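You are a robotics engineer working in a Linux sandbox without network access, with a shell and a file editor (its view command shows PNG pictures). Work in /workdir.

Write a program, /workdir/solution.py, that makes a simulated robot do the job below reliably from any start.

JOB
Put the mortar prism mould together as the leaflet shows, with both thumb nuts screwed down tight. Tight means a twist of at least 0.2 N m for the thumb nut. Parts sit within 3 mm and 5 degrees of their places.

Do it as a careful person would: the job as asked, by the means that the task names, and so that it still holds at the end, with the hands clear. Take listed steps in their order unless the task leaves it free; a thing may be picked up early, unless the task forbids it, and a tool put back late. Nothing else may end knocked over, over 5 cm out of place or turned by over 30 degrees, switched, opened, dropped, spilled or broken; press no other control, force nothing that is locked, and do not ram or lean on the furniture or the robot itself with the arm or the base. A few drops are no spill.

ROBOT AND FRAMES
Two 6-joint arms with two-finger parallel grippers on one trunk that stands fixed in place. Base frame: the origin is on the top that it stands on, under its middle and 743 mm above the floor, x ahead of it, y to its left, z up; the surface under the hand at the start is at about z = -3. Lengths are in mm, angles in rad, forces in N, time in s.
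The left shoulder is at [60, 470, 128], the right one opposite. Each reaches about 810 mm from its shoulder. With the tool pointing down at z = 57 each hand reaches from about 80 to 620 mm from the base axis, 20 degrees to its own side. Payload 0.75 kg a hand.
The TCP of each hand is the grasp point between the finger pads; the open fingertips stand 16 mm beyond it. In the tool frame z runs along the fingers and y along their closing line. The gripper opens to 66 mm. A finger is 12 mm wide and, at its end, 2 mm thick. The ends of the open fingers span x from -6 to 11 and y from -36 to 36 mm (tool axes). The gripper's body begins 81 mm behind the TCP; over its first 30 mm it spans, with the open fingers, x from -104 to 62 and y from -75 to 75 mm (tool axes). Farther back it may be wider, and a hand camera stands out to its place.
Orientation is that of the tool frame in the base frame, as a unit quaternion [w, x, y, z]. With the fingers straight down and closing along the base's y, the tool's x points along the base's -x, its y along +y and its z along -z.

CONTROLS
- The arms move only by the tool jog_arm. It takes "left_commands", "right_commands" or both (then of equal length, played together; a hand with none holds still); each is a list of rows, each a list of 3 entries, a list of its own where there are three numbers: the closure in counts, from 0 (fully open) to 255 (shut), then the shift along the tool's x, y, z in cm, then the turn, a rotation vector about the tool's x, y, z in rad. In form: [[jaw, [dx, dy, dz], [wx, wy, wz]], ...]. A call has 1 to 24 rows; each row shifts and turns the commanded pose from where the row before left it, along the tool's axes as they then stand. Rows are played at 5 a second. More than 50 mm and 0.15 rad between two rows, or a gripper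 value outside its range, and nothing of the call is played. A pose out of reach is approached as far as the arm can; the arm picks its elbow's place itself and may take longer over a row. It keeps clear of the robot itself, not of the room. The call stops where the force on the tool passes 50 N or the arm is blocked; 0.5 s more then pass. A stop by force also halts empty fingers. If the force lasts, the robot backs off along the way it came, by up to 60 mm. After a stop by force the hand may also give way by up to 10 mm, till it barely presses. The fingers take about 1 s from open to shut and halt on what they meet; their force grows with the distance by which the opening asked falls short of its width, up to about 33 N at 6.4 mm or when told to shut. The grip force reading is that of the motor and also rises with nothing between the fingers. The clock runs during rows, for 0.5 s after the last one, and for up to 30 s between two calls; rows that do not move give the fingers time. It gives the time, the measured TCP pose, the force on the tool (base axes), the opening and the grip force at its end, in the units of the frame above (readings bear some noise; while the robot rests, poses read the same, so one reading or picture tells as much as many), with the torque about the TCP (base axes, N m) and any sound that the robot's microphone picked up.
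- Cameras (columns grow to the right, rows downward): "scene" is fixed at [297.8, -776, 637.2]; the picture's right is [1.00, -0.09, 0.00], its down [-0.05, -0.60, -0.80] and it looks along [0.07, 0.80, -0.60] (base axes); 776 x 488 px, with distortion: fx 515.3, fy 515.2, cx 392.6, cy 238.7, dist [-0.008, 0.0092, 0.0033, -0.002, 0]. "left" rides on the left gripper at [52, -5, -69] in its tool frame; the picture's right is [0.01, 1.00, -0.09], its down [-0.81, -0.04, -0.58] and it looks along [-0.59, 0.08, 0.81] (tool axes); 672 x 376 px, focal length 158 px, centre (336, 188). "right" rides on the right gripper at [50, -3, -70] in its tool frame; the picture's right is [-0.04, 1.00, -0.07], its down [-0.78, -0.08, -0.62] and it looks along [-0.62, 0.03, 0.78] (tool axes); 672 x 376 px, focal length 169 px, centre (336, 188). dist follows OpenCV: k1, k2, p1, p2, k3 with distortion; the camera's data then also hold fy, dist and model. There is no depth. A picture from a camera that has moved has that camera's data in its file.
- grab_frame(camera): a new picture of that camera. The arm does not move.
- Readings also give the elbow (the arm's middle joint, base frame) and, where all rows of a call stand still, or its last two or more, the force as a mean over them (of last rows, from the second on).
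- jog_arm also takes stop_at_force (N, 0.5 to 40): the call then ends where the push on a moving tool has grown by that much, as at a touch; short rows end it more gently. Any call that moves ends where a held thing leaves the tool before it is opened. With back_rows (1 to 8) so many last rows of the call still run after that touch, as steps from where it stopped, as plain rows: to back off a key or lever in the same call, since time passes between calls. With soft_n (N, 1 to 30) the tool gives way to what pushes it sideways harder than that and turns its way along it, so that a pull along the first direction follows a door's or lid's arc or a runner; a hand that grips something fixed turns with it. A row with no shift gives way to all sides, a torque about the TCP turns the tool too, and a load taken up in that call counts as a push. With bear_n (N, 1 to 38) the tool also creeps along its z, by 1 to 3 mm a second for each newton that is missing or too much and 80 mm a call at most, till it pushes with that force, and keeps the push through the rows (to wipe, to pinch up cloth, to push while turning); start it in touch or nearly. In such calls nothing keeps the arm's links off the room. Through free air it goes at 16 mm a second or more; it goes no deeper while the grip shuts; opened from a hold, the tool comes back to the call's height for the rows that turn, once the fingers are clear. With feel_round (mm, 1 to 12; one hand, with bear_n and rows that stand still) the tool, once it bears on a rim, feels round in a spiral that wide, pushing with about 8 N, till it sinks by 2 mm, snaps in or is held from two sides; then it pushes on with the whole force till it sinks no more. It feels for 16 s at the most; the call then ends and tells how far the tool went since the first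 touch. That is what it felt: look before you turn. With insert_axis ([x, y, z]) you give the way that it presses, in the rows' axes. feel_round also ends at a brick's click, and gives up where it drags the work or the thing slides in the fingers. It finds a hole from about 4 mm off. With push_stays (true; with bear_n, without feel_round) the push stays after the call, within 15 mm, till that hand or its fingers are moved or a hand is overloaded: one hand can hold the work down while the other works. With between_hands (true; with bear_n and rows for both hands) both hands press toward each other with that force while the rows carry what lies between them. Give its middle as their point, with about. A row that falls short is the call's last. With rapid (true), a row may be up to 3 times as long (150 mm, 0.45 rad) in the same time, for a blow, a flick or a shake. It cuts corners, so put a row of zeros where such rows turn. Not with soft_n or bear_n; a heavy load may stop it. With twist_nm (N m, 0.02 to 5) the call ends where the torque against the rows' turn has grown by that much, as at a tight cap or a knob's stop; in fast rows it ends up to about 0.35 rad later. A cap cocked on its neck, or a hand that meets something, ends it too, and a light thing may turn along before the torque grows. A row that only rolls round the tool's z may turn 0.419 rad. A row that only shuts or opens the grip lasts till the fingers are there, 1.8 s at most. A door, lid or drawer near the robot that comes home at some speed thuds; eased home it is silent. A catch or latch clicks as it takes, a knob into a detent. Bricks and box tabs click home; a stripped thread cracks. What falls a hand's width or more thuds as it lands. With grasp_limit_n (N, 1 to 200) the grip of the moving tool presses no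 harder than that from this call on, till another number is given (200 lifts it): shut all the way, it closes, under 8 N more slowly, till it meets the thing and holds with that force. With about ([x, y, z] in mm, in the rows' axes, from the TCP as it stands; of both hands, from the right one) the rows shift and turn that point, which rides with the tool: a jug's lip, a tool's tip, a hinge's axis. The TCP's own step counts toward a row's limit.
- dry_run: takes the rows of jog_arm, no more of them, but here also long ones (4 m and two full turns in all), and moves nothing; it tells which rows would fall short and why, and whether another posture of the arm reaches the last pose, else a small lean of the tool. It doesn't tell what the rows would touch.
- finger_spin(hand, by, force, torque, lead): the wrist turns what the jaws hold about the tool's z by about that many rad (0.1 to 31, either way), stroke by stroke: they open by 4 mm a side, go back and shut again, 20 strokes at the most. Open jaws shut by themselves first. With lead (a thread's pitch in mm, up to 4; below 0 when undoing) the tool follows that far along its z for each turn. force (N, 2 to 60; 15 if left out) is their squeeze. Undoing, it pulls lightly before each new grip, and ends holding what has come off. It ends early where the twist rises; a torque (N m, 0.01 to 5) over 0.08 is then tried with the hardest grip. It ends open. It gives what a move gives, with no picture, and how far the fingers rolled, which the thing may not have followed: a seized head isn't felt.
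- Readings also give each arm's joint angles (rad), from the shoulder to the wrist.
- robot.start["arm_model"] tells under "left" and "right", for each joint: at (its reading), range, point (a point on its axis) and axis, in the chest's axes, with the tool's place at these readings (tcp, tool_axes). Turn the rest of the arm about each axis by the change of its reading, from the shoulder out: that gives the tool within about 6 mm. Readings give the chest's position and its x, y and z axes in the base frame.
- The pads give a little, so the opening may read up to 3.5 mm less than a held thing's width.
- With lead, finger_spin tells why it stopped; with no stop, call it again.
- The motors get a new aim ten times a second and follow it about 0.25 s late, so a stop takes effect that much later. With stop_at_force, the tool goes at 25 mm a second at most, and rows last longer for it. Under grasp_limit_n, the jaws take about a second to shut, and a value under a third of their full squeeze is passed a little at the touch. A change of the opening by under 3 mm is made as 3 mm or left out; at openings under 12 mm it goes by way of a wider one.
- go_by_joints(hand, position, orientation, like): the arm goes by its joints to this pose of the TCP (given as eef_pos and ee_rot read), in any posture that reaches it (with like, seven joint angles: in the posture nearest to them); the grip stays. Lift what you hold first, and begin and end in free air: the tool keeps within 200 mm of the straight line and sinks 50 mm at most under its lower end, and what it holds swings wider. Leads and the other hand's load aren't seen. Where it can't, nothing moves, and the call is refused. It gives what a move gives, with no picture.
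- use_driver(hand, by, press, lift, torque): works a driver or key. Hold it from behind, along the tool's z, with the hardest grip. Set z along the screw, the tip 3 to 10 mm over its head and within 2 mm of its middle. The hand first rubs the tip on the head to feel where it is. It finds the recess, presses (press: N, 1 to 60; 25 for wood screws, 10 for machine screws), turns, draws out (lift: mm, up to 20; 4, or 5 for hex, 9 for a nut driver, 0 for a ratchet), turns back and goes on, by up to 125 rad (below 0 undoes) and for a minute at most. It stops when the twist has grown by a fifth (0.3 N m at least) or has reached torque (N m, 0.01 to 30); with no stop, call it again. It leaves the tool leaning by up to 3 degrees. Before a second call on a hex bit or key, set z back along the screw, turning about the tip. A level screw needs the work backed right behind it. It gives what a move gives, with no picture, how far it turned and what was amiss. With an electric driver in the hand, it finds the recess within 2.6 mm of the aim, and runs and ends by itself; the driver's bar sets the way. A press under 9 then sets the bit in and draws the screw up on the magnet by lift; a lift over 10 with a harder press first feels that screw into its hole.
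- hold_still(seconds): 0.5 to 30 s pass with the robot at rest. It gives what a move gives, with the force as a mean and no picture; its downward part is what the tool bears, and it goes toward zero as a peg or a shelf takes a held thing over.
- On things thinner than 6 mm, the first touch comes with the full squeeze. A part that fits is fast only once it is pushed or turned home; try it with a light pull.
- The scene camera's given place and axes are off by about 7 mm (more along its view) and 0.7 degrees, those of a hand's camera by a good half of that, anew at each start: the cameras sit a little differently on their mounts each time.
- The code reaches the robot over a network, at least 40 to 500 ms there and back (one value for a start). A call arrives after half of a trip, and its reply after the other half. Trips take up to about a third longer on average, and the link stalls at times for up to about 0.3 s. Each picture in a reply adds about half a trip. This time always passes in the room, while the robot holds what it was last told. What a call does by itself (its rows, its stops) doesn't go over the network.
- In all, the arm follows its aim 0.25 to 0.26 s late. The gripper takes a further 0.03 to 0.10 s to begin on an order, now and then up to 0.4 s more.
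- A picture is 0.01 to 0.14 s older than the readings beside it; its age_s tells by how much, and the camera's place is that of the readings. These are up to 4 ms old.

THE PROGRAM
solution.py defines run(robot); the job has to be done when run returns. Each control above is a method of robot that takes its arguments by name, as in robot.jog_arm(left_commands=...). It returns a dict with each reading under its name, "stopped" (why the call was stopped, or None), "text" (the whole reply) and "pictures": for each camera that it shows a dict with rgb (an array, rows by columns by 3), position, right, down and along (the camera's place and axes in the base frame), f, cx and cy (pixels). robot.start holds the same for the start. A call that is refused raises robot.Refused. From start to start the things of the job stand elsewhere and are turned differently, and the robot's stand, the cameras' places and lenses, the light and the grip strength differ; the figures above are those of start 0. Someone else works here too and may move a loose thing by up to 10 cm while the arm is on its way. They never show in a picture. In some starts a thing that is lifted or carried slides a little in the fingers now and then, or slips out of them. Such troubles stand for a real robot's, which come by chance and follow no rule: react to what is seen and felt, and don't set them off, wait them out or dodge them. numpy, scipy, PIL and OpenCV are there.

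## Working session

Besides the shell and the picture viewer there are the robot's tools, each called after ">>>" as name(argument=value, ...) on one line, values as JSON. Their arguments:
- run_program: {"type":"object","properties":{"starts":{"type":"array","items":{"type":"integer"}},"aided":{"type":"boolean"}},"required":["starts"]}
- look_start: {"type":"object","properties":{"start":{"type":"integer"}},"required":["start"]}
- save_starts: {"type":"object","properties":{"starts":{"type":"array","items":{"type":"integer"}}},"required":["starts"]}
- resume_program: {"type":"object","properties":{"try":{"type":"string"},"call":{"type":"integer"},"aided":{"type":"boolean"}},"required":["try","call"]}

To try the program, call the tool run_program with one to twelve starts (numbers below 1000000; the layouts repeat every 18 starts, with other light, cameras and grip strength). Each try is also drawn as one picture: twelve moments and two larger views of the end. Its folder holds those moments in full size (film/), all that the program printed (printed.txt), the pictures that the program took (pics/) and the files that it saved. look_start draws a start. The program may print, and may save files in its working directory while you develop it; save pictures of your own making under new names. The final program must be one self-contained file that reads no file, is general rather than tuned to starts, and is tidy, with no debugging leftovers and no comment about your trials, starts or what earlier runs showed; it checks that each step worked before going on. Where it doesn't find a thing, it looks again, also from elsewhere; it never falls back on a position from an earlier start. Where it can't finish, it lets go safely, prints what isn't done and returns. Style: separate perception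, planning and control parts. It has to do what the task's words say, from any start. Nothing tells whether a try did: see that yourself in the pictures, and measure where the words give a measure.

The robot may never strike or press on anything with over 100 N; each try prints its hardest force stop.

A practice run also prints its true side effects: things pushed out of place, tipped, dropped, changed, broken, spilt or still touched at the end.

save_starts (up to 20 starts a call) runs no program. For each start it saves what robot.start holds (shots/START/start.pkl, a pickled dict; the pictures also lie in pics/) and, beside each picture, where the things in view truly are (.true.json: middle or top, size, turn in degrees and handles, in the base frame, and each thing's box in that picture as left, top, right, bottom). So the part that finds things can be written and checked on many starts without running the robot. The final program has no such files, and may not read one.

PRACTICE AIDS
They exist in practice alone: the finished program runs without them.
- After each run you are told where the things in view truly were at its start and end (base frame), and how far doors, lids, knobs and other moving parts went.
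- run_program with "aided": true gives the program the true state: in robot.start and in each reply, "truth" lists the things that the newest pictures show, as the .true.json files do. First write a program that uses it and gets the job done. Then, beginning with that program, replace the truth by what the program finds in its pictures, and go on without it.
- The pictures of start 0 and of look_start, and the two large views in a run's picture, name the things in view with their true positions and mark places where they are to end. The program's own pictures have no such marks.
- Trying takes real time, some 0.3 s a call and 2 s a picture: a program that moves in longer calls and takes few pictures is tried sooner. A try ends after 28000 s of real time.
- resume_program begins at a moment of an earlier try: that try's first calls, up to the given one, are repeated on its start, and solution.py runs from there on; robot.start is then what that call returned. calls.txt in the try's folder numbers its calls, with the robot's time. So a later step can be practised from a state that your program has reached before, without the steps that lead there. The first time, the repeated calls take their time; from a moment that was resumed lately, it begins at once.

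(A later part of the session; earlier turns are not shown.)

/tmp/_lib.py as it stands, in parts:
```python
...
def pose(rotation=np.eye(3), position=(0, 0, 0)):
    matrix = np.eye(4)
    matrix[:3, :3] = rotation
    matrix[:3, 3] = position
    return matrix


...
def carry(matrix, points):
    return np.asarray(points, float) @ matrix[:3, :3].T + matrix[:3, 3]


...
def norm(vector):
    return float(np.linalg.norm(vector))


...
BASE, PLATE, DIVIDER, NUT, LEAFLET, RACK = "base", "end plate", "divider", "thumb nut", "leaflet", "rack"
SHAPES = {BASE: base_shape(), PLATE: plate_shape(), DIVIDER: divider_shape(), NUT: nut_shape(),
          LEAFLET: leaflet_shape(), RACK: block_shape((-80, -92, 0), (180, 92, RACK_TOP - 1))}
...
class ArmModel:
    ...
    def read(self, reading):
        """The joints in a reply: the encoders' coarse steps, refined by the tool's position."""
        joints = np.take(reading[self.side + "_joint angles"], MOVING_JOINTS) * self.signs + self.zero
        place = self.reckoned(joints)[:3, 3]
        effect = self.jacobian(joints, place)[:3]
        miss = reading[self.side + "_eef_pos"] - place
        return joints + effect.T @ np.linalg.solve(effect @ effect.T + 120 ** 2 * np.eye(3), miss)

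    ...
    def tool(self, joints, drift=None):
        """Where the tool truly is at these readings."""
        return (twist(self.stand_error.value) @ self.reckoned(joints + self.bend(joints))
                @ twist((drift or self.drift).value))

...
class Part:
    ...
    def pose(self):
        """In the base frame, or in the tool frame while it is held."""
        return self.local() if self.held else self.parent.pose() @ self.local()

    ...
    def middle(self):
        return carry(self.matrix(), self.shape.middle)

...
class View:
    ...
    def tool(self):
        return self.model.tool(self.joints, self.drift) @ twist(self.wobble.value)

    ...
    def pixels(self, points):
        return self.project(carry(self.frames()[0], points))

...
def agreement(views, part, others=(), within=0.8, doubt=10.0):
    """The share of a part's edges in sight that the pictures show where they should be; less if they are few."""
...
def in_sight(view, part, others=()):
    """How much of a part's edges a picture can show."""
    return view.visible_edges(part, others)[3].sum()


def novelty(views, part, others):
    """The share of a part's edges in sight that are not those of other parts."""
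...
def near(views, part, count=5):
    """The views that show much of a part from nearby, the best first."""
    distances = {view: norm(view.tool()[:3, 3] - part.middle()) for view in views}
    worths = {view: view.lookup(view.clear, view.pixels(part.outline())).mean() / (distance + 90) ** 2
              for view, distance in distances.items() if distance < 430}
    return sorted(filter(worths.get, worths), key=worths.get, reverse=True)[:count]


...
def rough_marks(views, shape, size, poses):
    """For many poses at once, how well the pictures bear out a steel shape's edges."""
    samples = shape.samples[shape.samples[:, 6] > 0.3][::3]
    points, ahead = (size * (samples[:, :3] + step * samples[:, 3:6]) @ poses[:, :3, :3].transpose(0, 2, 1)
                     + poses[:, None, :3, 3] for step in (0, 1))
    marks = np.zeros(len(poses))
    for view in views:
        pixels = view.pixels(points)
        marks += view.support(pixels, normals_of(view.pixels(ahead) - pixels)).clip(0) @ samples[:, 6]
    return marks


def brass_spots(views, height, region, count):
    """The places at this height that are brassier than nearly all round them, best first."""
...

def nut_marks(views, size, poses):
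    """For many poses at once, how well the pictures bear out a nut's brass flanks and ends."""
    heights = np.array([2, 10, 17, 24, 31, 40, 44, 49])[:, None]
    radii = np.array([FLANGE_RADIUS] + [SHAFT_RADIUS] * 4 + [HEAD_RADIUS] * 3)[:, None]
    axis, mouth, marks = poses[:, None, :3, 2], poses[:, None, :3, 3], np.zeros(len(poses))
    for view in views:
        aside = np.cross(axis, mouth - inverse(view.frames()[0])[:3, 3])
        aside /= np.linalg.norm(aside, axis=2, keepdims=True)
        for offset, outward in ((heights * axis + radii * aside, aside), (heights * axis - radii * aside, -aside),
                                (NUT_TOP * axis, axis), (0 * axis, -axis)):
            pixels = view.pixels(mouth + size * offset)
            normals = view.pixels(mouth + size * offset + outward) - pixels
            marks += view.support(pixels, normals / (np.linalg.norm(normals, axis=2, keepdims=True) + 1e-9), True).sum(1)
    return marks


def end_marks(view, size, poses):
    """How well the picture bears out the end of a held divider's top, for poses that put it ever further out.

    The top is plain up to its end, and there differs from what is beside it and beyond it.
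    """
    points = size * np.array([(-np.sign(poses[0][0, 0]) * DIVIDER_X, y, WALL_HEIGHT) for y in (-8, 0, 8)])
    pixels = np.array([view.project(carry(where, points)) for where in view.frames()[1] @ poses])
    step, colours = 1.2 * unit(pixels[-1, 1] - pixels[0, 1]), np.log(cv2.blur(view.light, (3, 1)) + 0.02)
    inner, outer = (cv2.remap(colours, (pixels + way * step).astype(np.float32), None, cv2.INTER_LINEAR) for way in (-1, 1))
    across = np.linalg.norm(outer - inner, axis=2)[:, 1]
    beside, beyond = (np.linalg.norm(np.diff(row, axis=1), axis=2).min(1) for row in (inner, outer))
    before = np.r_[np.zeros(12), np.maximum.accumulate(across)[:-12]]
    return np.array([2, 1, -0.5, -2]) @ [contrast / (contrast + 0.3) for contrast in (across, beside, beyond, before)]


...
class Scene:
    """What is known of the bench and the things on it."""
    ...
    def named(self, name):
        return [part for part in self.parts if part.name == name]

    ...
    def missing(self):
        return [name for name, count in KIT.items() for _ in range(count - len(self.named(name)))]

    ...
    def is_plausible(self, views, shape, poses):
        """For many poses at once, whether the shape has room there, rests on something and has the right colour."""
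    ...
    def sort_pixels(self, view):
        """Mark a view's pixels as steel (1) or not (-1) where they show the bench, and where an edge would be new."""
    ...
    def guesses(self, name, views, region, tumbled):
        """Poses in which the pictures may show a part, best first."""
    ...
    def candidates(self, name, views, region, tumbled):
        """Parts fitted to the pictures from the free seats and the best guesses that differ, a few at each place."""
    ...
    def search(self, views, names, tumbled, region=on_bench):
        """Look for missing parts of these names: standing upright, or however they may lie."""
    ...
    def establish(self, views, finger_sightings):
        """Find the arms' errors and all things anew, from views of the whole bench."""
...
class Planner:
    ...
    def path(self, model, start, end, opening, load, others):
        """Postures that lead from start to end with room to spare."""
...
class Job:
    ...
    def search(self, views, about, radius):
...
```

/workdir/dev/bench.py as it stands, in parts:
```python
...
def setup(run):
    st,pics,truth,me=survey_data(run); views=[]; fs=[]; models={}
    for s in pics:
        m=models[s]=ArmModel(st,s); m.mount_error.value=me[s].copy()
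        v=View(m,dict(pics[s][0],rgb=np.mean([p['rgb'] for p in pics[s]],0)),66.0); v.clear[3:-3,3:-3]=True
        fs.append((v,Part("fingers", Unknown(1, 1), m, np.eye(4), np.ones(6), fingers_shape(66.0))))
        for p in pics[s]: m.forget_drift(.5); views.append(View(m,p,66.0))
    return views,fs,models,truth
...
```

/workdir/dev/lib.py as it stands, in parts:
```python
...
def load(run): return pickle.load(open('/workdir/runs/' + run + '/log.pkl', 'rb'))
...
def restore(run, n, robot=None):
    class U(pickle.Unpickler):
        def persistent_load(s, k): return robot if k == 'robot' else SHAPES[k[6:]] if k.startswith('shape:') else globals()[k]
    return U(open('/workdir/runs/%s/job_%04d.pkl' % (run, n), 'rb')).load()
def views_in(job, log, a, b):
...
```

```bash
cd /workdir/dev; cat lib.py t9.py bench.py; ls ../runs/026_start45/*.pkl | head -5; cat src/30_view.py
```

```text
import glob, pickle, sys, os
_src = ''.join(open(f).read() for f in sorted(glob.glob('/workdir/dev/src/*.py')))
exec(compile(_src, '/tmp/_lib.py', 'exec')); open('/tmp/_lib.py', 'w').write(_src)
np.set_printoptions(suppress=True, linewidth=220, precision=1)
_h = open('/workdir/dev/devhooks.py').read().replace("open('out.txt', 'w')", "sys.stdout"); exec(_h)
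def load(run): return pickle.load(open('/workdir/runs/' + run + '/log.pkl', 'rb'))
class Replay:
    Refused = KeyError
    def __init__(s, run): s.start, s.log = load(run); s.n = 0; s.last = s.start
    def __getattr__(s, name):
        def call(**k):
            if name == 'grab_frame':
                while s.log[s.n][0] != name: s.n += 1
            elif s.log[s.n][0] != name: return s.last
            s.last = s.log[s.n][2]; s.n += 1; return s.last
        return call
def restore(run, n, robot=None):
    class U(pickle.Unpickler):
        def persistent_load(s, k): return robot if k == 'robot' else SHAPES[k[6:]] if k.startswith('shape:') else globals()[k]
    return U(open('/workdir/runs/%s/job_%04d.pkl' % (run, n), 'rb')).load()
def views_in(job, log, a, b):
    out = []
    for i in range(a, min(b, len(log))):
        n, k, r = log[i]
        if n == 'grab_frame' and k['camera'] != 'scene':
            side = k['camera']; m = job.arms[side].model; m.forget_drift(0.5)
            op = next(log[j][2][side + '_gripper_width'] for j in range(i, -1, -1) if side + '_gripper_width' in log[j][2])
            v = View(m, r['pictures'][side], op); v.n = i + 1; out.append(v)
    return out
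def sheet(views, parts, crop=None, z=2):
    ims = [draw(v, parts, z=z) for v in views]
    if crop: ims = [im[crop[1] * z:crop[3] * z, crop[0] * z:crop[2] * z] for im in ims]
    ims += [ims[0] * 0] * (len(ims) % 2 * (len(ims) > 1))
    im = np.vstack([np.hstack(ims[i:i + 2]) for i in range(0, len(ims), 2)])
    f = min(1, 1800 / im.shape[1]); cv2.imwrite('/tmp/a.png', cv2.resize(im, None, fx=f, fy=f, interpolation=cv2.INTER_AREA))
exec(open('lib.py').read())
note=lambda *a:0
run,n,a,b=sys.argv[1],*map(int,sys.argv[2:5])
st,log=load(run); job=restore(run,n); views=views_in(job,log,a,b); print([v.n for v in views])
about=np.array(eval(sys.argv[5]),float)
job.scene.parts=[p for p in job.scene.parts if p.name==BASE or p.fitted or norm((p.middle()-about)[:2])>30]
job.search(views,about,220); sheet(views[-4:],job.scene.parts)
exec(open('/workdir/dev/lib.py').read())
import multiprocessing as mp
cv2.setNumThreads(1)
def say(*a): pass
def survey_data(run):
    f='/tmp/sv_%s.pkl'%run
    if not os.path.exists(f):
        st,log=load(run); pics=defaultdict(list); truth={}
        for n,k,r in log[:45]:
            if n=='grab_frame' and k['camera']!='scene': pics[k['camera']].append(r['pictures'][k['camera']])
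            for t in r.get('truth',[]): truth[(t['name'],tuple(np.round(np.array(t['centre'])/4)))]=t
        me={}
        for s in pics:
            m=ArmModel(st,s); fit_mount(m,pics[s],66.0); me[s]=m.mount_error.value
        pickle.dump((st,dict(pics),list(truth.values()),me),open(f,'wb'))
    return pickle.load(open(f,'rb'))
def setup(run):
    st,pics,truth,me=survey_data(run); views=[]; fs=[]; models={}
    for s in pics:
        m=models[s]=ArmModel(st,s); m.mount_error.value=me[s].copy()
        v=View(m,dict(pics[s][0],rgb=np.mean([p['rgb'] for p in pics[s]],0)),66.0); v.clear[3:-3,3:-3]=True
        fs.append((v,Part("fingers", Unknown(1, 1), m, np.eye(4), np.ones(6), fingers_shape(66.0))))
        for p in pics[s]: m.forget_drift(.5); views.append(View(m,p,66.0))
    return views,fs,models,truth
def one(run):
    views,fs,models,truth=setup(run); sc=Scene(); t=time.time()
    try: sc.establish(views,fs)
    except Trouble as e: return run+' '+str(e)
    E=[]
    for p in sc.parts:
        c=carry(p.matrix(), {BASE: (0, 0, 2), PLATE: (-8.6, 0, 20)}.get(p.name, p.shape.middle))
        E.append(min([c-t['centre'] for t in truth if t['name'].endswith(p.name)]+[np.full(3,99.)],key=norm))
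    E=np.array(E); med=np.median(E,0)
    va=[np.average([agreement([v],p,sc.parts) for p in sc.parts if p.name!=NUT],weights=[in_sight(v,p,sc.parts)*(v in near(views,p,12))+1e-9 for p in sc.parts if p.name!=NUT]) for v in views if sum(in_sight(v,p,sc.parts)*(v in near(views,p,12)) for p in sc.parts if p.name!=NUT)>100]
    return '%-12s %2.0fs s%.3f miss %s off %s worst %.1f agree mean %.2f min %.2f | '%(run,time.time()-t,sc.size,[n[0] for n in sc.missing()],med,np.abs(E-med).max(),np.mean(va),min(va))+' '.join('%s %s'%(m.joint_error.value/DEG,(m.sag.value*1e3).round()) for m in models.values())
if __name__=='__main__':
    runs=sys.argv[1:] or ['017_start7','016_start7','015_start7','017_start2']+['013_start%d'%i for i in range(18,30)]
    with mp.Pool(2) as P:
        for l in P.imap(one,runs): print(l,flush=True)
../runs/026_start45/job_0000.pkl
../runs/026_start45/job_0100.pkl
../runs/026_start45/job_0201.pkl
../runs/026_start45/job_0246.pkl
../runs/026_start45/job_0265.pkl
# ======================================================================================
# Perception
# ======================================================================================

GAMMA = 2.2


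def camera_pose(picture):
    axes = np.column_stack([picture["right"], picture["down"], picture["along"]])
    return pose(Rotation.from_matrix(axes).as_matrix(), picture["position"])


def edge_field(image, floor, blur):
    """Per pixel, how clearly an edge runs there (0 to 1), as a vector at twice its normal's angle."""
    gx, gy = cv2.Sobel(image, -1, 1, 0) / 8, cv2.Sobel(image, -1, 0, 1) / 8
    xx, yy, xy = (gx * gx).sum(2), (gy * gy).sum(2), (gx * gy).sum(2)
    return cv2.GaussianBlur(np.dstack([xx - yy, 2 * xy]) / (xx + yy + floor)[..., None], (0, 0), blur)


def fall_field(image, floor, blur):
    """Per pixel, how clearly the value falls there (0 to 1), as a vector down the slope."""
    fall = -np.dstack([cv2.Sobel(image, -1, 1, 0), cv2.Sobel(image, -1, 0, 1)]) / 8
    square = (fall ** 2).sum(2, keepdims=True)
    return cv2.GaussianBlur(fall * np.sqrt(square) / (square + floor), (0, 0), blur)


def normals_of(directions):
    return directions[..., ::-1] * (1, -1) / (np.linalg.norm(directions, axis=-1, keepdims=True) + 1e-12)


def doubled(normals):
    return np.stack([normals[..., 0] ** 2 - normals[..., 1] ** 2, 2 * normals.prod(-1)], -1)


class View:
    """A picture of a hand camera, with the arm's readings at that time."""

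    def __init__(self, model, picture, opening):
        self.model, self.rgb, self.opening = model, picture["rgb"], opening
        self.focal, self.centre = picture["f"], np.array([picture["cx"], picture["cy"]]) - 0.5
        self.joints = model.solve(camera_pose(picture) @ inverse(model.given_mount))
        self.drift = model.drift
        self.wobble = Unknown(pose_spread(0.25, 0.25, 0.1 * DEG, 0.1 * DEG))
        self.light = cv2.GaussianBlur((self.rgb.astype(np.float32) / 255) ** GAMMA, (0, 0), 0.6)
        logs = np.log(cv2.GaussianBlur(self.rgb.astype(np.float32), (0, 0), 0.6) + 15)
        self.brass = logs[..., 1] - logs[..., 2]     # highest on the nuts, whatever the shading
        self.warmth = logs[..., 0] - logs[..., 2]    # lowest on steel and paper
        self.clear = self.mask_fingers()
        self.strange, self.steel = self.clear, None  # see Scene.sort_pixels

    def mask_fingers(self):
        """Mark the pixels that show the room rather than the hand."""
        height, width = self.rgb.shape[:2]
        hand = np.zeros((height, width), np.uint8)
        for side in (-1, 1):
            corners = self.project(carry(self.frames()[1], finger_corners(self.opening, side)))
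            knee, heel = corners[0], corners[-1]
            outline = np.vstack([corners, heel + (0, height), (knee[0] + side * width, 2 * height),
                                 knee + (side * width, -0.05 * width)])
            cv2.fillPoly(hand, [outline.round().astype(np.int32)], 1)
        hand[[0, -1]] = hand[:, [0, -1]] = 1
        return cv2.dilate(hand, np.ones((5, 5), np.uint8)) == 0

    def unknowns(self):
        return self.model.unknowns() + [self.drift, self.wobble]

    def tool(self):
        return self.model.tool(self.joints, self.drift) @ twist(self.wobble.value)

    def frames(self):
        """The matrices that lead into the camera's frame: from the base frame, and from the tool frame."""
        mount = self.model.mount()
        return inverse(np.array([self.tool() @ mount, mount]))

    def project(self, points):
        return points[..., :2] / np.maximum(points[..., 2:], 1) * self.focal + self.centre

    def lookup(self, image, pixels):
        index = np.clip(np.round(pixels), 0, (image.shape[1] - 1, image.shape[0] - 1)).astype(int)
        return image[index[..., 1], index[..., 0]]

    def pixels(self, points):
        return self.project(carry(self.frames()[0], points))

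    def at_height(self, pixels, heights):
        """Where the rays through these pixels meet those heights."""
        camera = inverse(self.frames()[0])
        rays = np.insert((pixels - self.centre) / self.focal, 2, 1, -1) @ camera[:3, :3].T
        return camera[:3, 3] + rays * ((heights - camera[2, 3]) / np.minimum(rays[..., 2], -1e-3))[..., None]

    @cached_property
    def edge_field(self):
        return edge_field(255 * self.light ** (1 / GAMMA), 40, 1.5) * self.clear[..., None]

    @cached_property
    def brass_field(self):
        return fall_field(self.brass, 1e-3, 1.5) * self.clear[..., None]

    @cached_property
    def segments(self):
        """The straight edges in the picture, as pairs of pixels."""
        images = cv2.cvtColor(self.rgb, cv2.COLOR_RGB2GRAY), (200 * self.warmth + 70).clip(0, 255).astype(np.uint8)
        found = [cv2.createLineSegmentDetector().detect(image)[0] for image in images]
        ends = np.vstack([np.zeros((0, 2, 2))] + [lines.reshape(-1, 2, 2) for lines in found if lines is not None])
        return ends[(np.linalg.norm(ends[:, 0] - ends[:, 1], axis=1) > 25) & self.lookup(self.clear, ends.mean(1))]

    def explained(self, parts):
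        """Mark the pixels on the edges of these parts."""
        mask = np.zeros(self.clear.shape, np.uint8)
        for part in parts:
            if not part.held:
                _, pixels, normals, _ = self.visible_edges(part, parts)
                dashes = pixels[:, None] + normals_of(normals)[:, None] * [[-3], [3]]
                cv2.polylines(mask, list(dashes.round().astype(np.int32)), False, 1, 2)
        return mask > 0

    def strange_segments(self):
        return self.segments[self.lookup(self.strange, np.linspace(self.segments[:, 0], self.segments[:, 1], 12)).mean(0) > 0.4]

    def support(self, pixels, normals, brass=False):
        """How well the picture bears out new edges with these normals at these pixels, from -1 to 1."""
        field, way = (self.brass_field, normals) if brass else (self.edge_field, doubled(normals))
        return (self.lookup(field, pixels) * way).sum(-1) * self.lookup(self.strange, pixels)

    def shows(self, points, others):
        """Which of these points are in sight."""
        shown, eye = self.lookup(self.clear, self.pixels(points)), inverse(self.frames()[0])[:3, 3]
        for other in others:
            back = inverse(other.matrix())
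            shown[shown] = ~other.shape.hides(carry(back, points[shown]), carry(back, eye), 10 * (other.name not in KIT))
        return shown

    def visible_edges(self, part, others=()):
        """The part's edge samples in sight: their points, pixels, normals in the picture and trust."""
        frames = self.frames()
        matrix = frames[int(part.held)] @ part.matrix()
        eye = inverse(matrix)[:3, 3]
        samples = part.shape.edges(eye)
        seen = carry(matrix, samples[:, :3])
        pixels = self.project(seen)
        keep = self.lookup(self.clear, pixels) & (seen[:, 2] > 20) & ~part.shape.hides(samples[:, :3], eye, -0.03)
        for other in others:
            if other is not part and keep.any() and (not other.held or other.parent is self.model):
                back = inverse(frames[int(other.held)] @ other.matrix())
                keep[keep] = ~other.shape.hides(carry(back, 0.98 * seen[keep]), back[:3, 3], 1.0)
        normals = normals_of(self.project(carry(matrix, samples[keep, :3] + 0.1 * samples[keep, 3:6])) - pixels[keep])
        edges = samples[keep, :3], pixels[keep], normals, samples[keep, 6]
        if not part.shape.brass:
            return edges
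        inside, outside = (part.shape.hides(carry(inverse(matrix), 3 * seen[keep] + step * normals @ np.eye(2, 3)), eye, 0)
                           for step in (-3, 3))
        normals[outside] *= -1
        return tuple(values[inside != outside] for values in edges)

    def find_edges(self, pixels, normals, reach, brass=False):
        """Look for an edge along each normal; gives its offset and how clear it is (0 to 1)."""
        steps = np.arange(-reach - 1, reach + 1.01, 0.5)
        line = pixels[:, None] + steps[:, None] * normals[:, None]
        aside = 0.8 * normals[:, None, ::-1] * (1, -1)
        profile = sum(cv2.remap(self.brass if brass else self.light, (line + k * aside).astype(np.float32), None,
                                cv2.INTER_CUBIC, borderMode=cv2.BORDER_REPLICATE) for k in (-1, 0, 1)) / 3
        fall = profile[:, :-2] - profile[:, 2:]
        slope = fall.clip(0) if brass else np.linalg.norm(fall, axis=2)
        gain = 330 if brass else 255 / GAMMA * profile[:, 2:-2].mean(2).clip(0.004) ** (1 / GAMMA - 1)
        before, here, after, steps = slope[:, :-2], slope[:, 1:-1], slope[:, 2:], steps[2:-2]
        contrast = gain * here * ((here >= before) & (here > after) & self.lookup(self.clear, line[:, 2:-2]))
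        best = (contrast / (contrast + 15) * np.exp(-0.5 * (steps / (0.6 * reach)) ** 2)).argmax(1)
        before, here, after, contrast = (a[np.arange(len(best)), best] for a in (before, here, after, contrast))
        peak = (0.25 * (before - after) / np.minimum(before - 2 * here + after, -1e-9)).clip(-0.3, 0.3)
        return steps[best] + peak, contrast ** 2 / (contrast ** 2 + 100)


def agreement(views, part, others=(), within=0.8, doubt=10.0):
    """The share of a part's edges in sight that the pictures show where they should be; less if they are few."""
    found, count = 0.0, doubt
    for view in views:
        _, pixels, normals, trust = view.visible_edges(part, others)
        if len(pixels):
            offsets, clearness = view.find_edges(pixels, normals, 2.5, part.shape.brass)
            found += (trust * clearness * (np.abs(offsets) < within * (1 + 0.5 * part.shape.brass))).sum()
            count += trust.sum()
    return found / count


def in_sight(view, part, others=()):
    """How much of a part's edges a picture can show."""
    return view.visible_edges(part, others)[3].sum()


def novelty(views, part, others):
    """The share of a part's edges in sight that are not those of other parts."""
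    new, count = 0.0, 1e-9
    for view in views:
        _, pixels, _, trust = view.visible_edges(part, others)
        new += trust[~view.lookup(view.explained(others), pixels)].sum()
        count += trust.sum()
    return new / count


def near(views, part, count=5):
    """The views that show much of a part from nearby, the best first."""
    distances = {view: norm(view.tool()[:3, 3] - part.middle()) for view in views}
    worths = {view: view.lookup(view.clear, view.pixels(part.outline())).mean() / (distance + 90) ** 2
              for view, distance in distances.items() if distance < 430}
    return sorted(filter(worths.get, worths), key=worths.get, reverse=True)[:count]


def slopes(function, unknowns, columns):
    """A function's value and its slopes by those of its unknowns that have columns, per unit of spread."""
    value, used, rates = function(), [], []
    for unknown in dict.fromkeys(unknowns):
        for index, column in enumerate(columns.get(unknown, ())):
            kept = unknown.value[index]
            unknown.value[index] += 1e-3 * unknown.spread[index]
            rates.append((function() - value) / 1e-3)
            unknown.value[index] = kept
            used.append(column)
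    return value, used, np.reshape(rates, (len(used),) + value.shape)


def fit(sightings, unknowns, others=(), reaches=(4, 3, 2, 2, 1.5)):
    """Adjust the unknowns till the parts' edges lie on those in the pictures.

    Sightings are pairs of a view and a part; the others may hide them. Each reach is one round
    of looking for edges that many pixels off. Gives the unknowns' covariance.
    """
    ends = np.cumsum([len(unknown.value) for unknown in unknowns])
    columns = {unknown: range(end - len(unknown.value), end) for unknown, end in zip(unknowns, ends)}
    for reach in reaches:
        cameras = {view: slopes(view.frames, view.unknowns(), columns) for view in {s[0] for s in sightings}}
        bodies = {part: slopes(part.matrix, part.unknowns(), columns) for part in {s[1] for s in sightings}}
        blocks = []
        for view, part in sightings:
            points, pixels, normals, trust = view.visible_edges(part, others)
            if len(points) < 4:
                continue
            offsets, clearness = view.find_edges(pixels, normals, reach, part.shape.brass)
            (frames, view_columns, frame_rates), (body, part_columns, body_rates) = cameras[view], bodies[part]
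            frame = frames[int(part.held)]
            seen = carry(frame @ body, points)
            pull = np.c_[normals, -(normals * seen[:, :2]).sum(1) / seen[:, 2]] * view.focal / seen[:, 2:]
            by_entry = (pull[:, :, None] * np.c_[points, np.ones(len(points))][:, None]).reshape(-1, 12)
            rates = np.concatenate([frame_rates[:, int(part.held)] @ body, frame @ body_rates])
            blocks.append((view_columns + part_columns, by_entry @ rates[:, :3].reshape(-1, 12).T,
                           offsets, trust * clearness / 0.5 ** 2, part.shape.brass))
        strain = np.concatenate([(u.value - u.expected) / u.spread for u in unknowns])
        step = np.zeros(ends[-1])
        for width in (0.8, 0.4, 0.3, 0.3):
            normal, right = np.eye(ends[-1]), -strain
            for used, rows, offsets, weights, brass in blocks:
                weights = weights / (1 + ((offsets - rows @ step[used]) / (width * reach)) ** 2) ** 2
                weighted = rows.T * weights
                if brass:                    # colour bleeds, so an outline that is wider all round tells little
                    weighted -= np.outer(weighted.sum(1), weights) / (weights.sum() + 10)
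                normal[np.ix_(used, used)] += weighted @ rows
                right[used] += weighted @ offsets
            step = np.linalg.solve(normal, right)
        for unknown in unknowns:
            unknown.value += step[columns[unknown]] * unknown.spread
    spread = np.concatenate([unknown.spread for unknown in unknowns])
    return inverse(normal) * np.outer(spread, spread)


def best_shift(view, parts, others, radius):
    """The shift in pixels at which some parts' edges best match the picture's."""
    shifts, marks = np.array(list(itertools.product(np.arange(-radius, radius + 1, 2), repeat=2))), 0
    for part in parts:
        _, pixels, normals, trust = view.visible_edges(part, others)
        marks += view.support(pixels + shifts[:, None], normals, part.shape.brass) @ trust
    return shifts[marks.argmax()]


def best_of(unknowns, guesses, improve, judge):
    """Improve each guess at the first unknown and keep the outcome that is judged best; gives its mark."""
    start, outcomes = [unknown.value.copy() for unknown in unknowns], []
    for guess in guesses:
        for unknown, value in zip(unknowns, [guess] + start[1:]):
            unknown.value = np.array(value, float)
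        improve()
        outcomes.append((judge(), [unknown.value for unknown in unknowns]))
    mark, values = max(outcomes, key=lambda outcome: outcome[0])
    for unknown, value in zip(unknowns, values):
        unknown.value = value
    return mark


def fit_mount(model, pictures, opening):
    """Find the camera's place on the hand from its fingers, which stay sharp in a blend of pictures."""
    blend = dict(pictures[0], rgb=np.mean([picture["rgb"] for picture in pictures], 0))
    view = View(model, blend, opening)
    view.clear[3:-3, 3:-3] = True
    fingers = Part("fingers", Unknown(1, 1), model, np.eye(4), np.ones(6), fingers_shape(opening))
    best_of([model.mount_error], itertools.product((-5, 0, 5), (-5, 0, 5), (-20, -10, 0, 10, 20), [0], [0], [0]),
            lambda: fit([(view, fingers)], [model.mount_error], (), (14, 10, 8, 5, 3, 2)),
            lambda: agreement([view], fingers, within=0.4))
    return view, fingers
```

```bash
cd /workdir/dev; cat > t12.py <<'E'
exec(open('lib.py').read())
note=lambda *a:0
run='026_start45'
st,log=load(run); job=restore(run,246); views=views_in(job,log,0,99)
sc=job.scene
nut=[p for p in sc.named(NUT) if p.middle()[1]>200][0]
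print(nut.middle())
for v in views:
    print(v.n, v.model.side, v.tool()[:3,3], '%.0f'%norm(v.tool()[:3,3]-nut.middle()), '%.0f'%in_sight(v,nut,sc.parts), '%.2f'%agreement([v],nut,sc.parts))
vs=sorted(views,key=lambda v:-in_sight(v,nut,sc.parts)/(norm(v.tool()[:3,3]-nut.middle())+90))[:6]
ims=[]
for v in vs:
    c=v.pixels(nut.middle()).round().astype(int); im=np.pad(v.rgb[:,:,::-1],((60,60),(80,80),(0,0)))[c[1]:c[1]+120,c[0]:c[0]+160]
    ims.append(cv2.resize(im,None,fx=3,fy=3,interpolation=cv2.INTER_CUBIC))
print([v.n for v in vs])
cv2.imwrite('/tmp/a.png',np.vstack([np.hstack(ims[:3]),np.hstack(ims[3:])]))
E
python3 t12.py
```

```text
[173.15 307.82   9.52]
3 left [264.1  490.71 215.35] 290 0 0.00
5 left [473.23 394.46 212.99] 373 0 0.00
7 left [416.06 158.08 215.2 ] 352 0 0.00
9 left [239.9  306.33 196.61] 199 92 0.72
11 left [295.62 233.47 204.76] 242 3 0.00
13 left [311.62 191.46 164.49] 238 11 0.51
15 left [384.18  59.45 217.98] 387 0 0.00
17 left [288.37   8.48 255.63] 404 0 0.00
19 left [204.97 -51.99 181.49] 400 0 0.00
21 left [237.48  55.45 179.47] 311 5 0.32
25 right [ 266.89 -483.7   213.67] 823 0 0.00
27 right [ 475.14 -388.96  213.47] 786 0 0.00
29 right [ 415.87 -150.71  216.19] 558 0 0.00
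31 right [ 234.58 -297.47  195.87] 636 0 0.00
33 right [ 292.24 -227.44  205.15] 582 0 0.00
35 right [ 306.34 -187.01  165.71] 536 0 0.00
37 right [382.94 -57.11 219.47] 470 0 0.00
39 right [287.81  -3.47 255.53] 413 0 0.00
41 right [202.87  57.15 181.37] 305 19 0.52
43 right [230.92 -48.95 180.06] 400 13 0.29
48 left [144.12 145.98 155.28] 220 38 0.25
50 left [120.79 149.47 153.06] 220 0 0.00
54 right [ 530.04 -207.52  155.53] 644 0 0.00
56 right [ 520.38 -184.63  156.8 ] 620 0 0.00
58 right [ 517.81 -188.51  146.59] 620 0 0.00
60 right [ 538.85 -199.98  156.49] 643 0 0.00
63 right [ 529.   -175.43  155.44] 618 0 0.00
65 right [ 520.09 -192.51  145.35] 624 0 0.00
67 right [ 526.35 -201.18  152.9 ] 636 0 0.00
69 right [ 520.75 -184.24  155.42] 620 0 0.00
71 right [ 517.74 -189.47  145.7 ] 620 0 0.00
73 right [ 538.23 -200.53  155.38] 643 0 0.00
76 right [ 528.73 -175.25  155.01] 617 0 0.00
78 right [ 519.05 -192.38  144.52] 623 0 0.00
80 right [ 525.43 -200.86  154.37] 635 0 0.00
82 right [ 519.56 -183.89  155.06] 619 0 0.00
84 right [ 518.15 -188.57  145.16] 620 0 0.00
86 right [ 538.51 -200.54  155.19] 643 0 0.00
89 right [ 527.95 -176.38  156.55] 618 0 0.00
91 right [ 518.09 -192.16  145.23] 622 0 0.00
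93 right [ 524.82 -201.13  155.61] 636 0 0.00
95 right [ 519.14 -184.12  155.5 ] 619 0 0.00
97 right [ 516.29 -189.99  146.07] 620 0 0.00
99 right [ 537.32 -200.67  155.91] 642 0 0.00
[9, 48, 41, 13, 43, 21]
```

View /tmp/a.png

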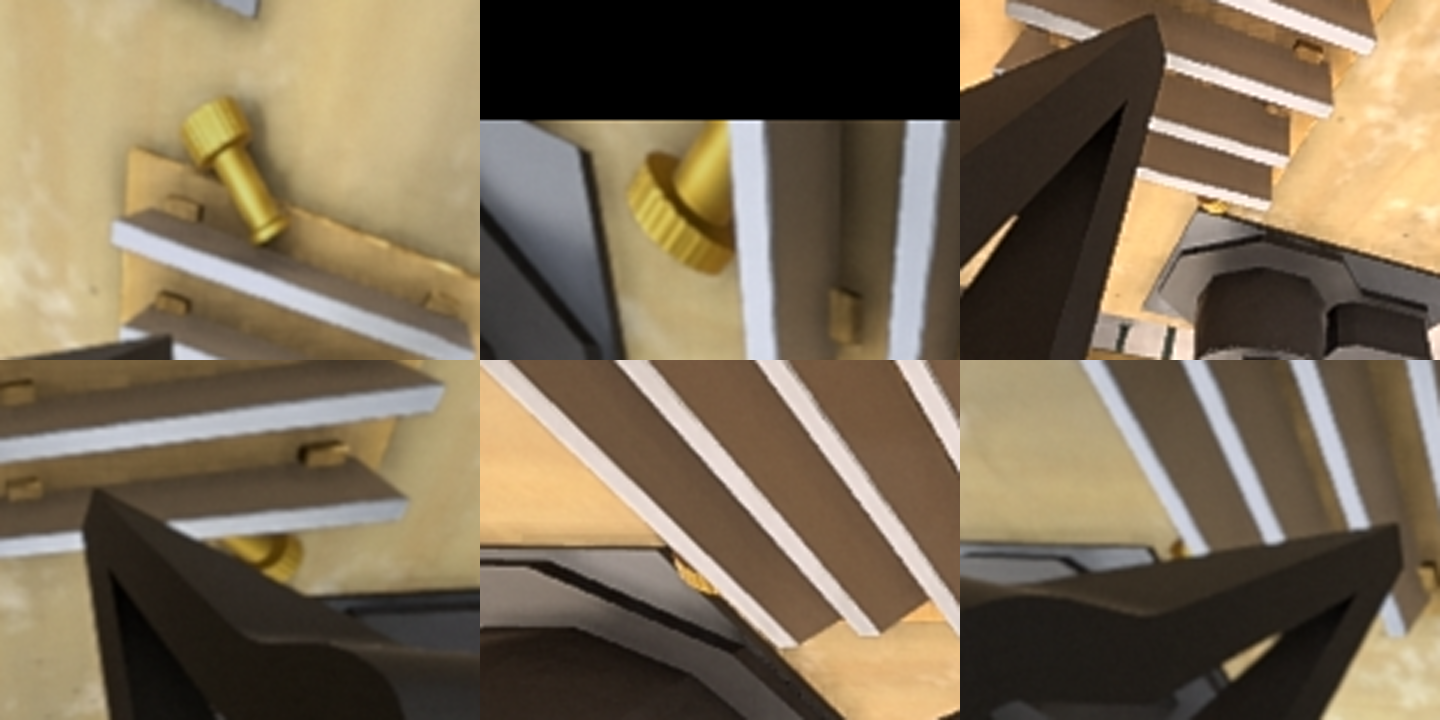

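```bash
cd /workdir/dev; cat > t13.py <<'E'
exec(open('bench.py').read().split("if __name__")[0])
run=sys.argv[1]; about=np.array(eval(sys.argv[2]),float)
views,fs,models,truth=setup(run); sc=Scene(); sc.establish(views,fs)
print(sc.missing())
sc.parts=[p for p in sc.parts if p.name!=NUT or norm(p.middle()-about)>40]
for v in views: sc.sort_pixels(v)
level=sc.bench.height.value[0]
for z in (14,26,44,58):
    t=time.time(); S=brass_spots(views,level+z,on_bench,12); print(z,[(i,s.round().tolist()) for i,s in enumerate(S) if norm((s-about)[:2])<40],'%.1fs'%(time.time()-t))
G=sc.guesses(NUT,views,on_bench,True)
print(len(G),[(i,carry(g,SHAPES[NUT].middle).round().tolist(),g[:3,2].round(1).tolist()) for i,g in enumerate(G) if norm((g[:3,3]-about)[:2])<60])
for p in sc.candidates(NUT,views,on_bench,True):
    if norm((p.middle()-about)[:2])<40: print(p.middle(),p.pose()[:3,2].round(2).tolist(),sc.is_plausible(near(views,p),p.shape,p.pose()[None]),'%.2f'%agreement(near(views,p),p,sc.parts,1.1,25),'%.2f'%novelty(near(views,p),p,sc.parts))
E
python3 t13.py 026_start45 173,308,9
```

```text
['thumb nut']
14 [(2, [164.0, 320.0, 5.0])] 0.2s
26 [(2, [160.0, 316.0, 17.0])] 0.2s
44 [(0, [172.0, 324.0, 35.0])] 0.2s
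58 [(0, [176.0, 324.0, 49.0]), (1, [176.0, 292.0, 49.0])] 0.2s
122 [(28, [171.0, 308.0, 6.0], [-0.6, 0.7, 0.4]), (35, [171.0, 308.0, 7.0], [-0.7, 0.7, 0.1]), (39, [178.0, 255.0, 40.0], [-0.9, -0.3, 0.1]), (40, [179.0, 312.0, 38.0], [-0.7, 0.7, -0.1]), (41, [181.0, 315.0, 47.0], [-0.8, 0.6, -0.1]), (45, [181.0, 313.0, 42.0], [-0.7, 0.7, 0.2]), (55, [183.0, 295.0, 46.0], [1.0, 0.3, 0.2]), (58, [175.0, 311.0, 8.0], [-0.8, 0.5, 0.2]), (63, [146.0, 256.0, 39.0], [-1.0, 0.2, 0.0]), (67, [141.0, 326.0, 2.0], [0.8, -0.1, 0.6]), (68, [184.0, 315.0, 48.0], [0.8, -0.6, 0.1]), (72, [160.0, 295.0, 44.0], [-1.0, 0.2, 0.1]), (73, [169.0, 331.0, 17.0], [-0.8, -0.5, 0.1]), (74, [185.0, 313.0, 49.0], [0.7, -0.6, -0.3]), (77, [194.0, 310.0, 37.0], [0.9, -0.3, 0.2]), (80, [193.0, 313.0, 50.0], [0.9, -0.4, -0.1]), (83, [162.0, 305.0, 3.0], [-0.4, 0.9, 0.0]), (86, [143.0, 324.0, 14.0], [1.0, -0.2, 0.2]), (88, [148.0, 313.0, 14.0], [0.8, 0.5, 0.1]), (90, [158.0, 340.0, 14.0], [-0.0, -1.0, -0.1]), (92, [195.0, 302.0, 41.0], [-0.8, -0.5, 0.3]), (93, [153.0, 305.0, 11.0], [0.2, 1.0, -0.0]), (95, [153.0, 304.0, 6.0], [0.2, 1.0, -0.0]), (99, [158.0, 323.0, 23.0], [-0.1, 0.2, -1.0]), (101, [141.0, 308.0, 3.0], [0.8, 0.5, -0.1]), (104, [193.0, 307.0, 48.0], [0.9, 0.5, 0.2]), (105, [144.0, 259.0, 39.0], [-1.0, 0.3, 0.1]), (108, [151.0, 316.0, 11.0], [-1.0, -0.1, 0.1]), (117, [175.0, 266.0, 48.0], [-0.1, -1.0, -0.1]), (118, [173.0, 277.0, 50.0], [-0.5, -0.9, 0.1]), (121, [184.0, 282.0, 47.0], [0.8, -0.6, 0.1])]
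[170.54 307.64   5.06] [-0.73, 0.67, 0.11] [ True] 0.67 0.93
[170.75 307.62   5.6 ] [-0.74, 0.67, 0.09] [ True] 0.70 0.94
```

```bash
cd /workdir/dev; ls ../runs | tr '\n' ' '; df -h /workdir /tmp | cat; cat > e5.py <<'E'
exec(open('bench.py').read().split("if __name__")[0])
import inspect
src=open('/tmp/_lib.py').read(); a=src.index('def nut_marks'); src=src[a:src.index('def end_marks')]
def variant(p):
    s=src.replace("for view in views:\n","for view in views:\n        m = 0\n").replace("marks += view.support","m += view.support").replace("    return marks","        marks += m if %d==0 else m.clip(0)**%d\n    return marks"%(p,p))
    exec(s,globals())
def one(run):
    views,fs,models,truth=setup(run); sc=Scene(); variant(2); sc.establish(views,fs); miss=sc.missing()
    if miss: sc.search(views,(NUT,),True)
    nuts=sc.named(NUT); sc.parts=[p for p in sc.parts if p.name!=NUT]
    for v in views: sc.sort_pixels(v)
    out='%-12s miss %d %d'%(run,len(miss),len(nuts))
    for p in (0,2,3):
        variant(p); G=sc.guesses(NUT,views,on_bench,True)
        out+=' | p%d '%p+str([next((i for i,g in enumerate(G) if norm(carry(g,sc.size*n.shape.middle)-n.middle())<8 and g[:3,2]@n.pose()[:3,2]>.9),None) for n in nuts])
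    return out
if __name__=='__main__':
    runs=sys.argv[1:] or [os.path.basename(os.path.dirname(f)) for f in sorted(glob.glob('../runs/013*/log.pkl')+glob.glob('../runs/02[3-6]*/log.pkl'))]
    with mp.Pool(2,maxtasksperchild=1) as P:
        for l in P.imap(one,runs): print(l,flush=True)
E
timeout 570 python3 e5.py
```

```text
002_start1 003_start0 004_start0 005_start18 005_start7 005_start9 006_start18 006_start3 006_start7 007_start3 008_start13 008_start9 009_start9 010_start13 010_start3 010_start7 010_start9 011_start7 011_start9 012_start7 013_start18 013_start19 013_start20 013_start21 013_start22 013_start23 013_start24 013_start25 013_start26 013_start27 013_start28 013_start29 014_start2 014_start7 015_start2 015_start7 016_start2 016_start7 017_start2 017_start7 018_start2 019_start2 020_start2 021_start2 022_start2 022_start3 022_start7 022_start9 023_start30 023_start31 023_start39 023_start42 023_start43 023_start46 024_start36 024_start37 024_start38 024_start40 024_start41 024_start57 025_start38 025_start41 026_start41 026_start44 026_start45 026_start47 Filesystem      Size  Used Avail Use% Mounted on
/dev/vda        252G   12G   70G  15% /
/dev/vda        252G   12G   70G  15% /
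013_start18  miss 0 2 | p0 [30, 31] | p2 [15, 1] | p3 [16, 0]
013_start19  miss 0 2 | p0 [0, 8] | p2 [0, 8] | p3 [0, 8]
013_start20  miss 0 2 | p0 [0, 1] | p2 [5, 0] | p3 [5, 0]
013_start21  miss 0 2 | p0 [0, 5] | p2 [0, 5] | p3 [0, 5]
013_start22  miss 0 2 | p0 [0, 11] | p2 [0, 11] | p3 [0, 9]
013_start23  miss 0 2 | p0 [0, 5] | p2 [0, 5] | p3 [0, 5]
013_start24  miss 0 2 | p0 [0, 23] | p2 [0, 17] | p3 [0, 18]
013_start25  miss 0 2 | p0 [0, 21] | p2 [0, 13] | p3 [0, 10]
013_start26  miss 0 2 | p0 [0, 16] | p2 [0, 6] | p3 [0, 3]
013_start27  miss 1 1 | p0 [0] | p2 [0] | p3 [0]
013_start28  miss 0 2 | p0 [0, 28] | p2 [0, 36] | p3 [0, 37]
013_start29  miss 0 2 | p0 [0, 5] | p2 [0, 6] | p3 [0, 7]
023_start30  miss 0 2 | p0 [0, 10] | p2 [0, 10] | p3 [0, 7]
023_start31  miss 0 2 | p0 [3, 0] | p2 [2, 0] | p3 [3, 0]
023_start42  miss 0 2 | p0 [12, 0] | p2 [9, 0] | p3 [8, 0]
023_start43  miss 0 2 | p0 [0, 17] | p2 [0, 14] | p3 [0, 10]
023_start46  miss 0 2 | p0 [0, 17] | p2 [0, 15] | p3 [0, 13]
024_start36  miss 0 2 | p0 [0, 5] | p2 [0, 5] | p3 [0, 5]
024_start37  miss 0 2 | p0 [0, 8] | p2 [0, 6] | p3 [0, 5]
024_start38  miss 0 2 | p0 [5, 0] | p2 [5, 0] | p3 [5, 0]
024_start40  miss 0 2 | p0 [10, 0] | p2 [9, 0] | p3 [9, 0]
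024_start41  miss 0 2 | p0 [0, 5] | p2 [0, 5] | p3 [0, 5]
024_start57  miss 2 2 | p0 [0, 6] | p2 [0, 6] | p3 [0, 6]
025_start38  miss 0 2 | p0 [5, 0] | p2 [5, 0] | p3 [5, 0]
025_start41  miss 0 2 | p0 [0, 5] | p2 [0, 5] | p3 [0, 5]
026_start41  miss 0 2 | p0 [0, 5] | p2 [0, 5] | p3 [0, 5]
026_start44  miss 0 2 | p0 [0, 14] | p2 [0, 5] | p3 [0, 5]
026_start45  miss 0 2 | p0 [0, 60] | p2 [0, 32] | p3 [0, 30]
026_start47  miss 0 2 | p0 [0, 9] | p2 [0, 8] | p3 [0, 8]
```

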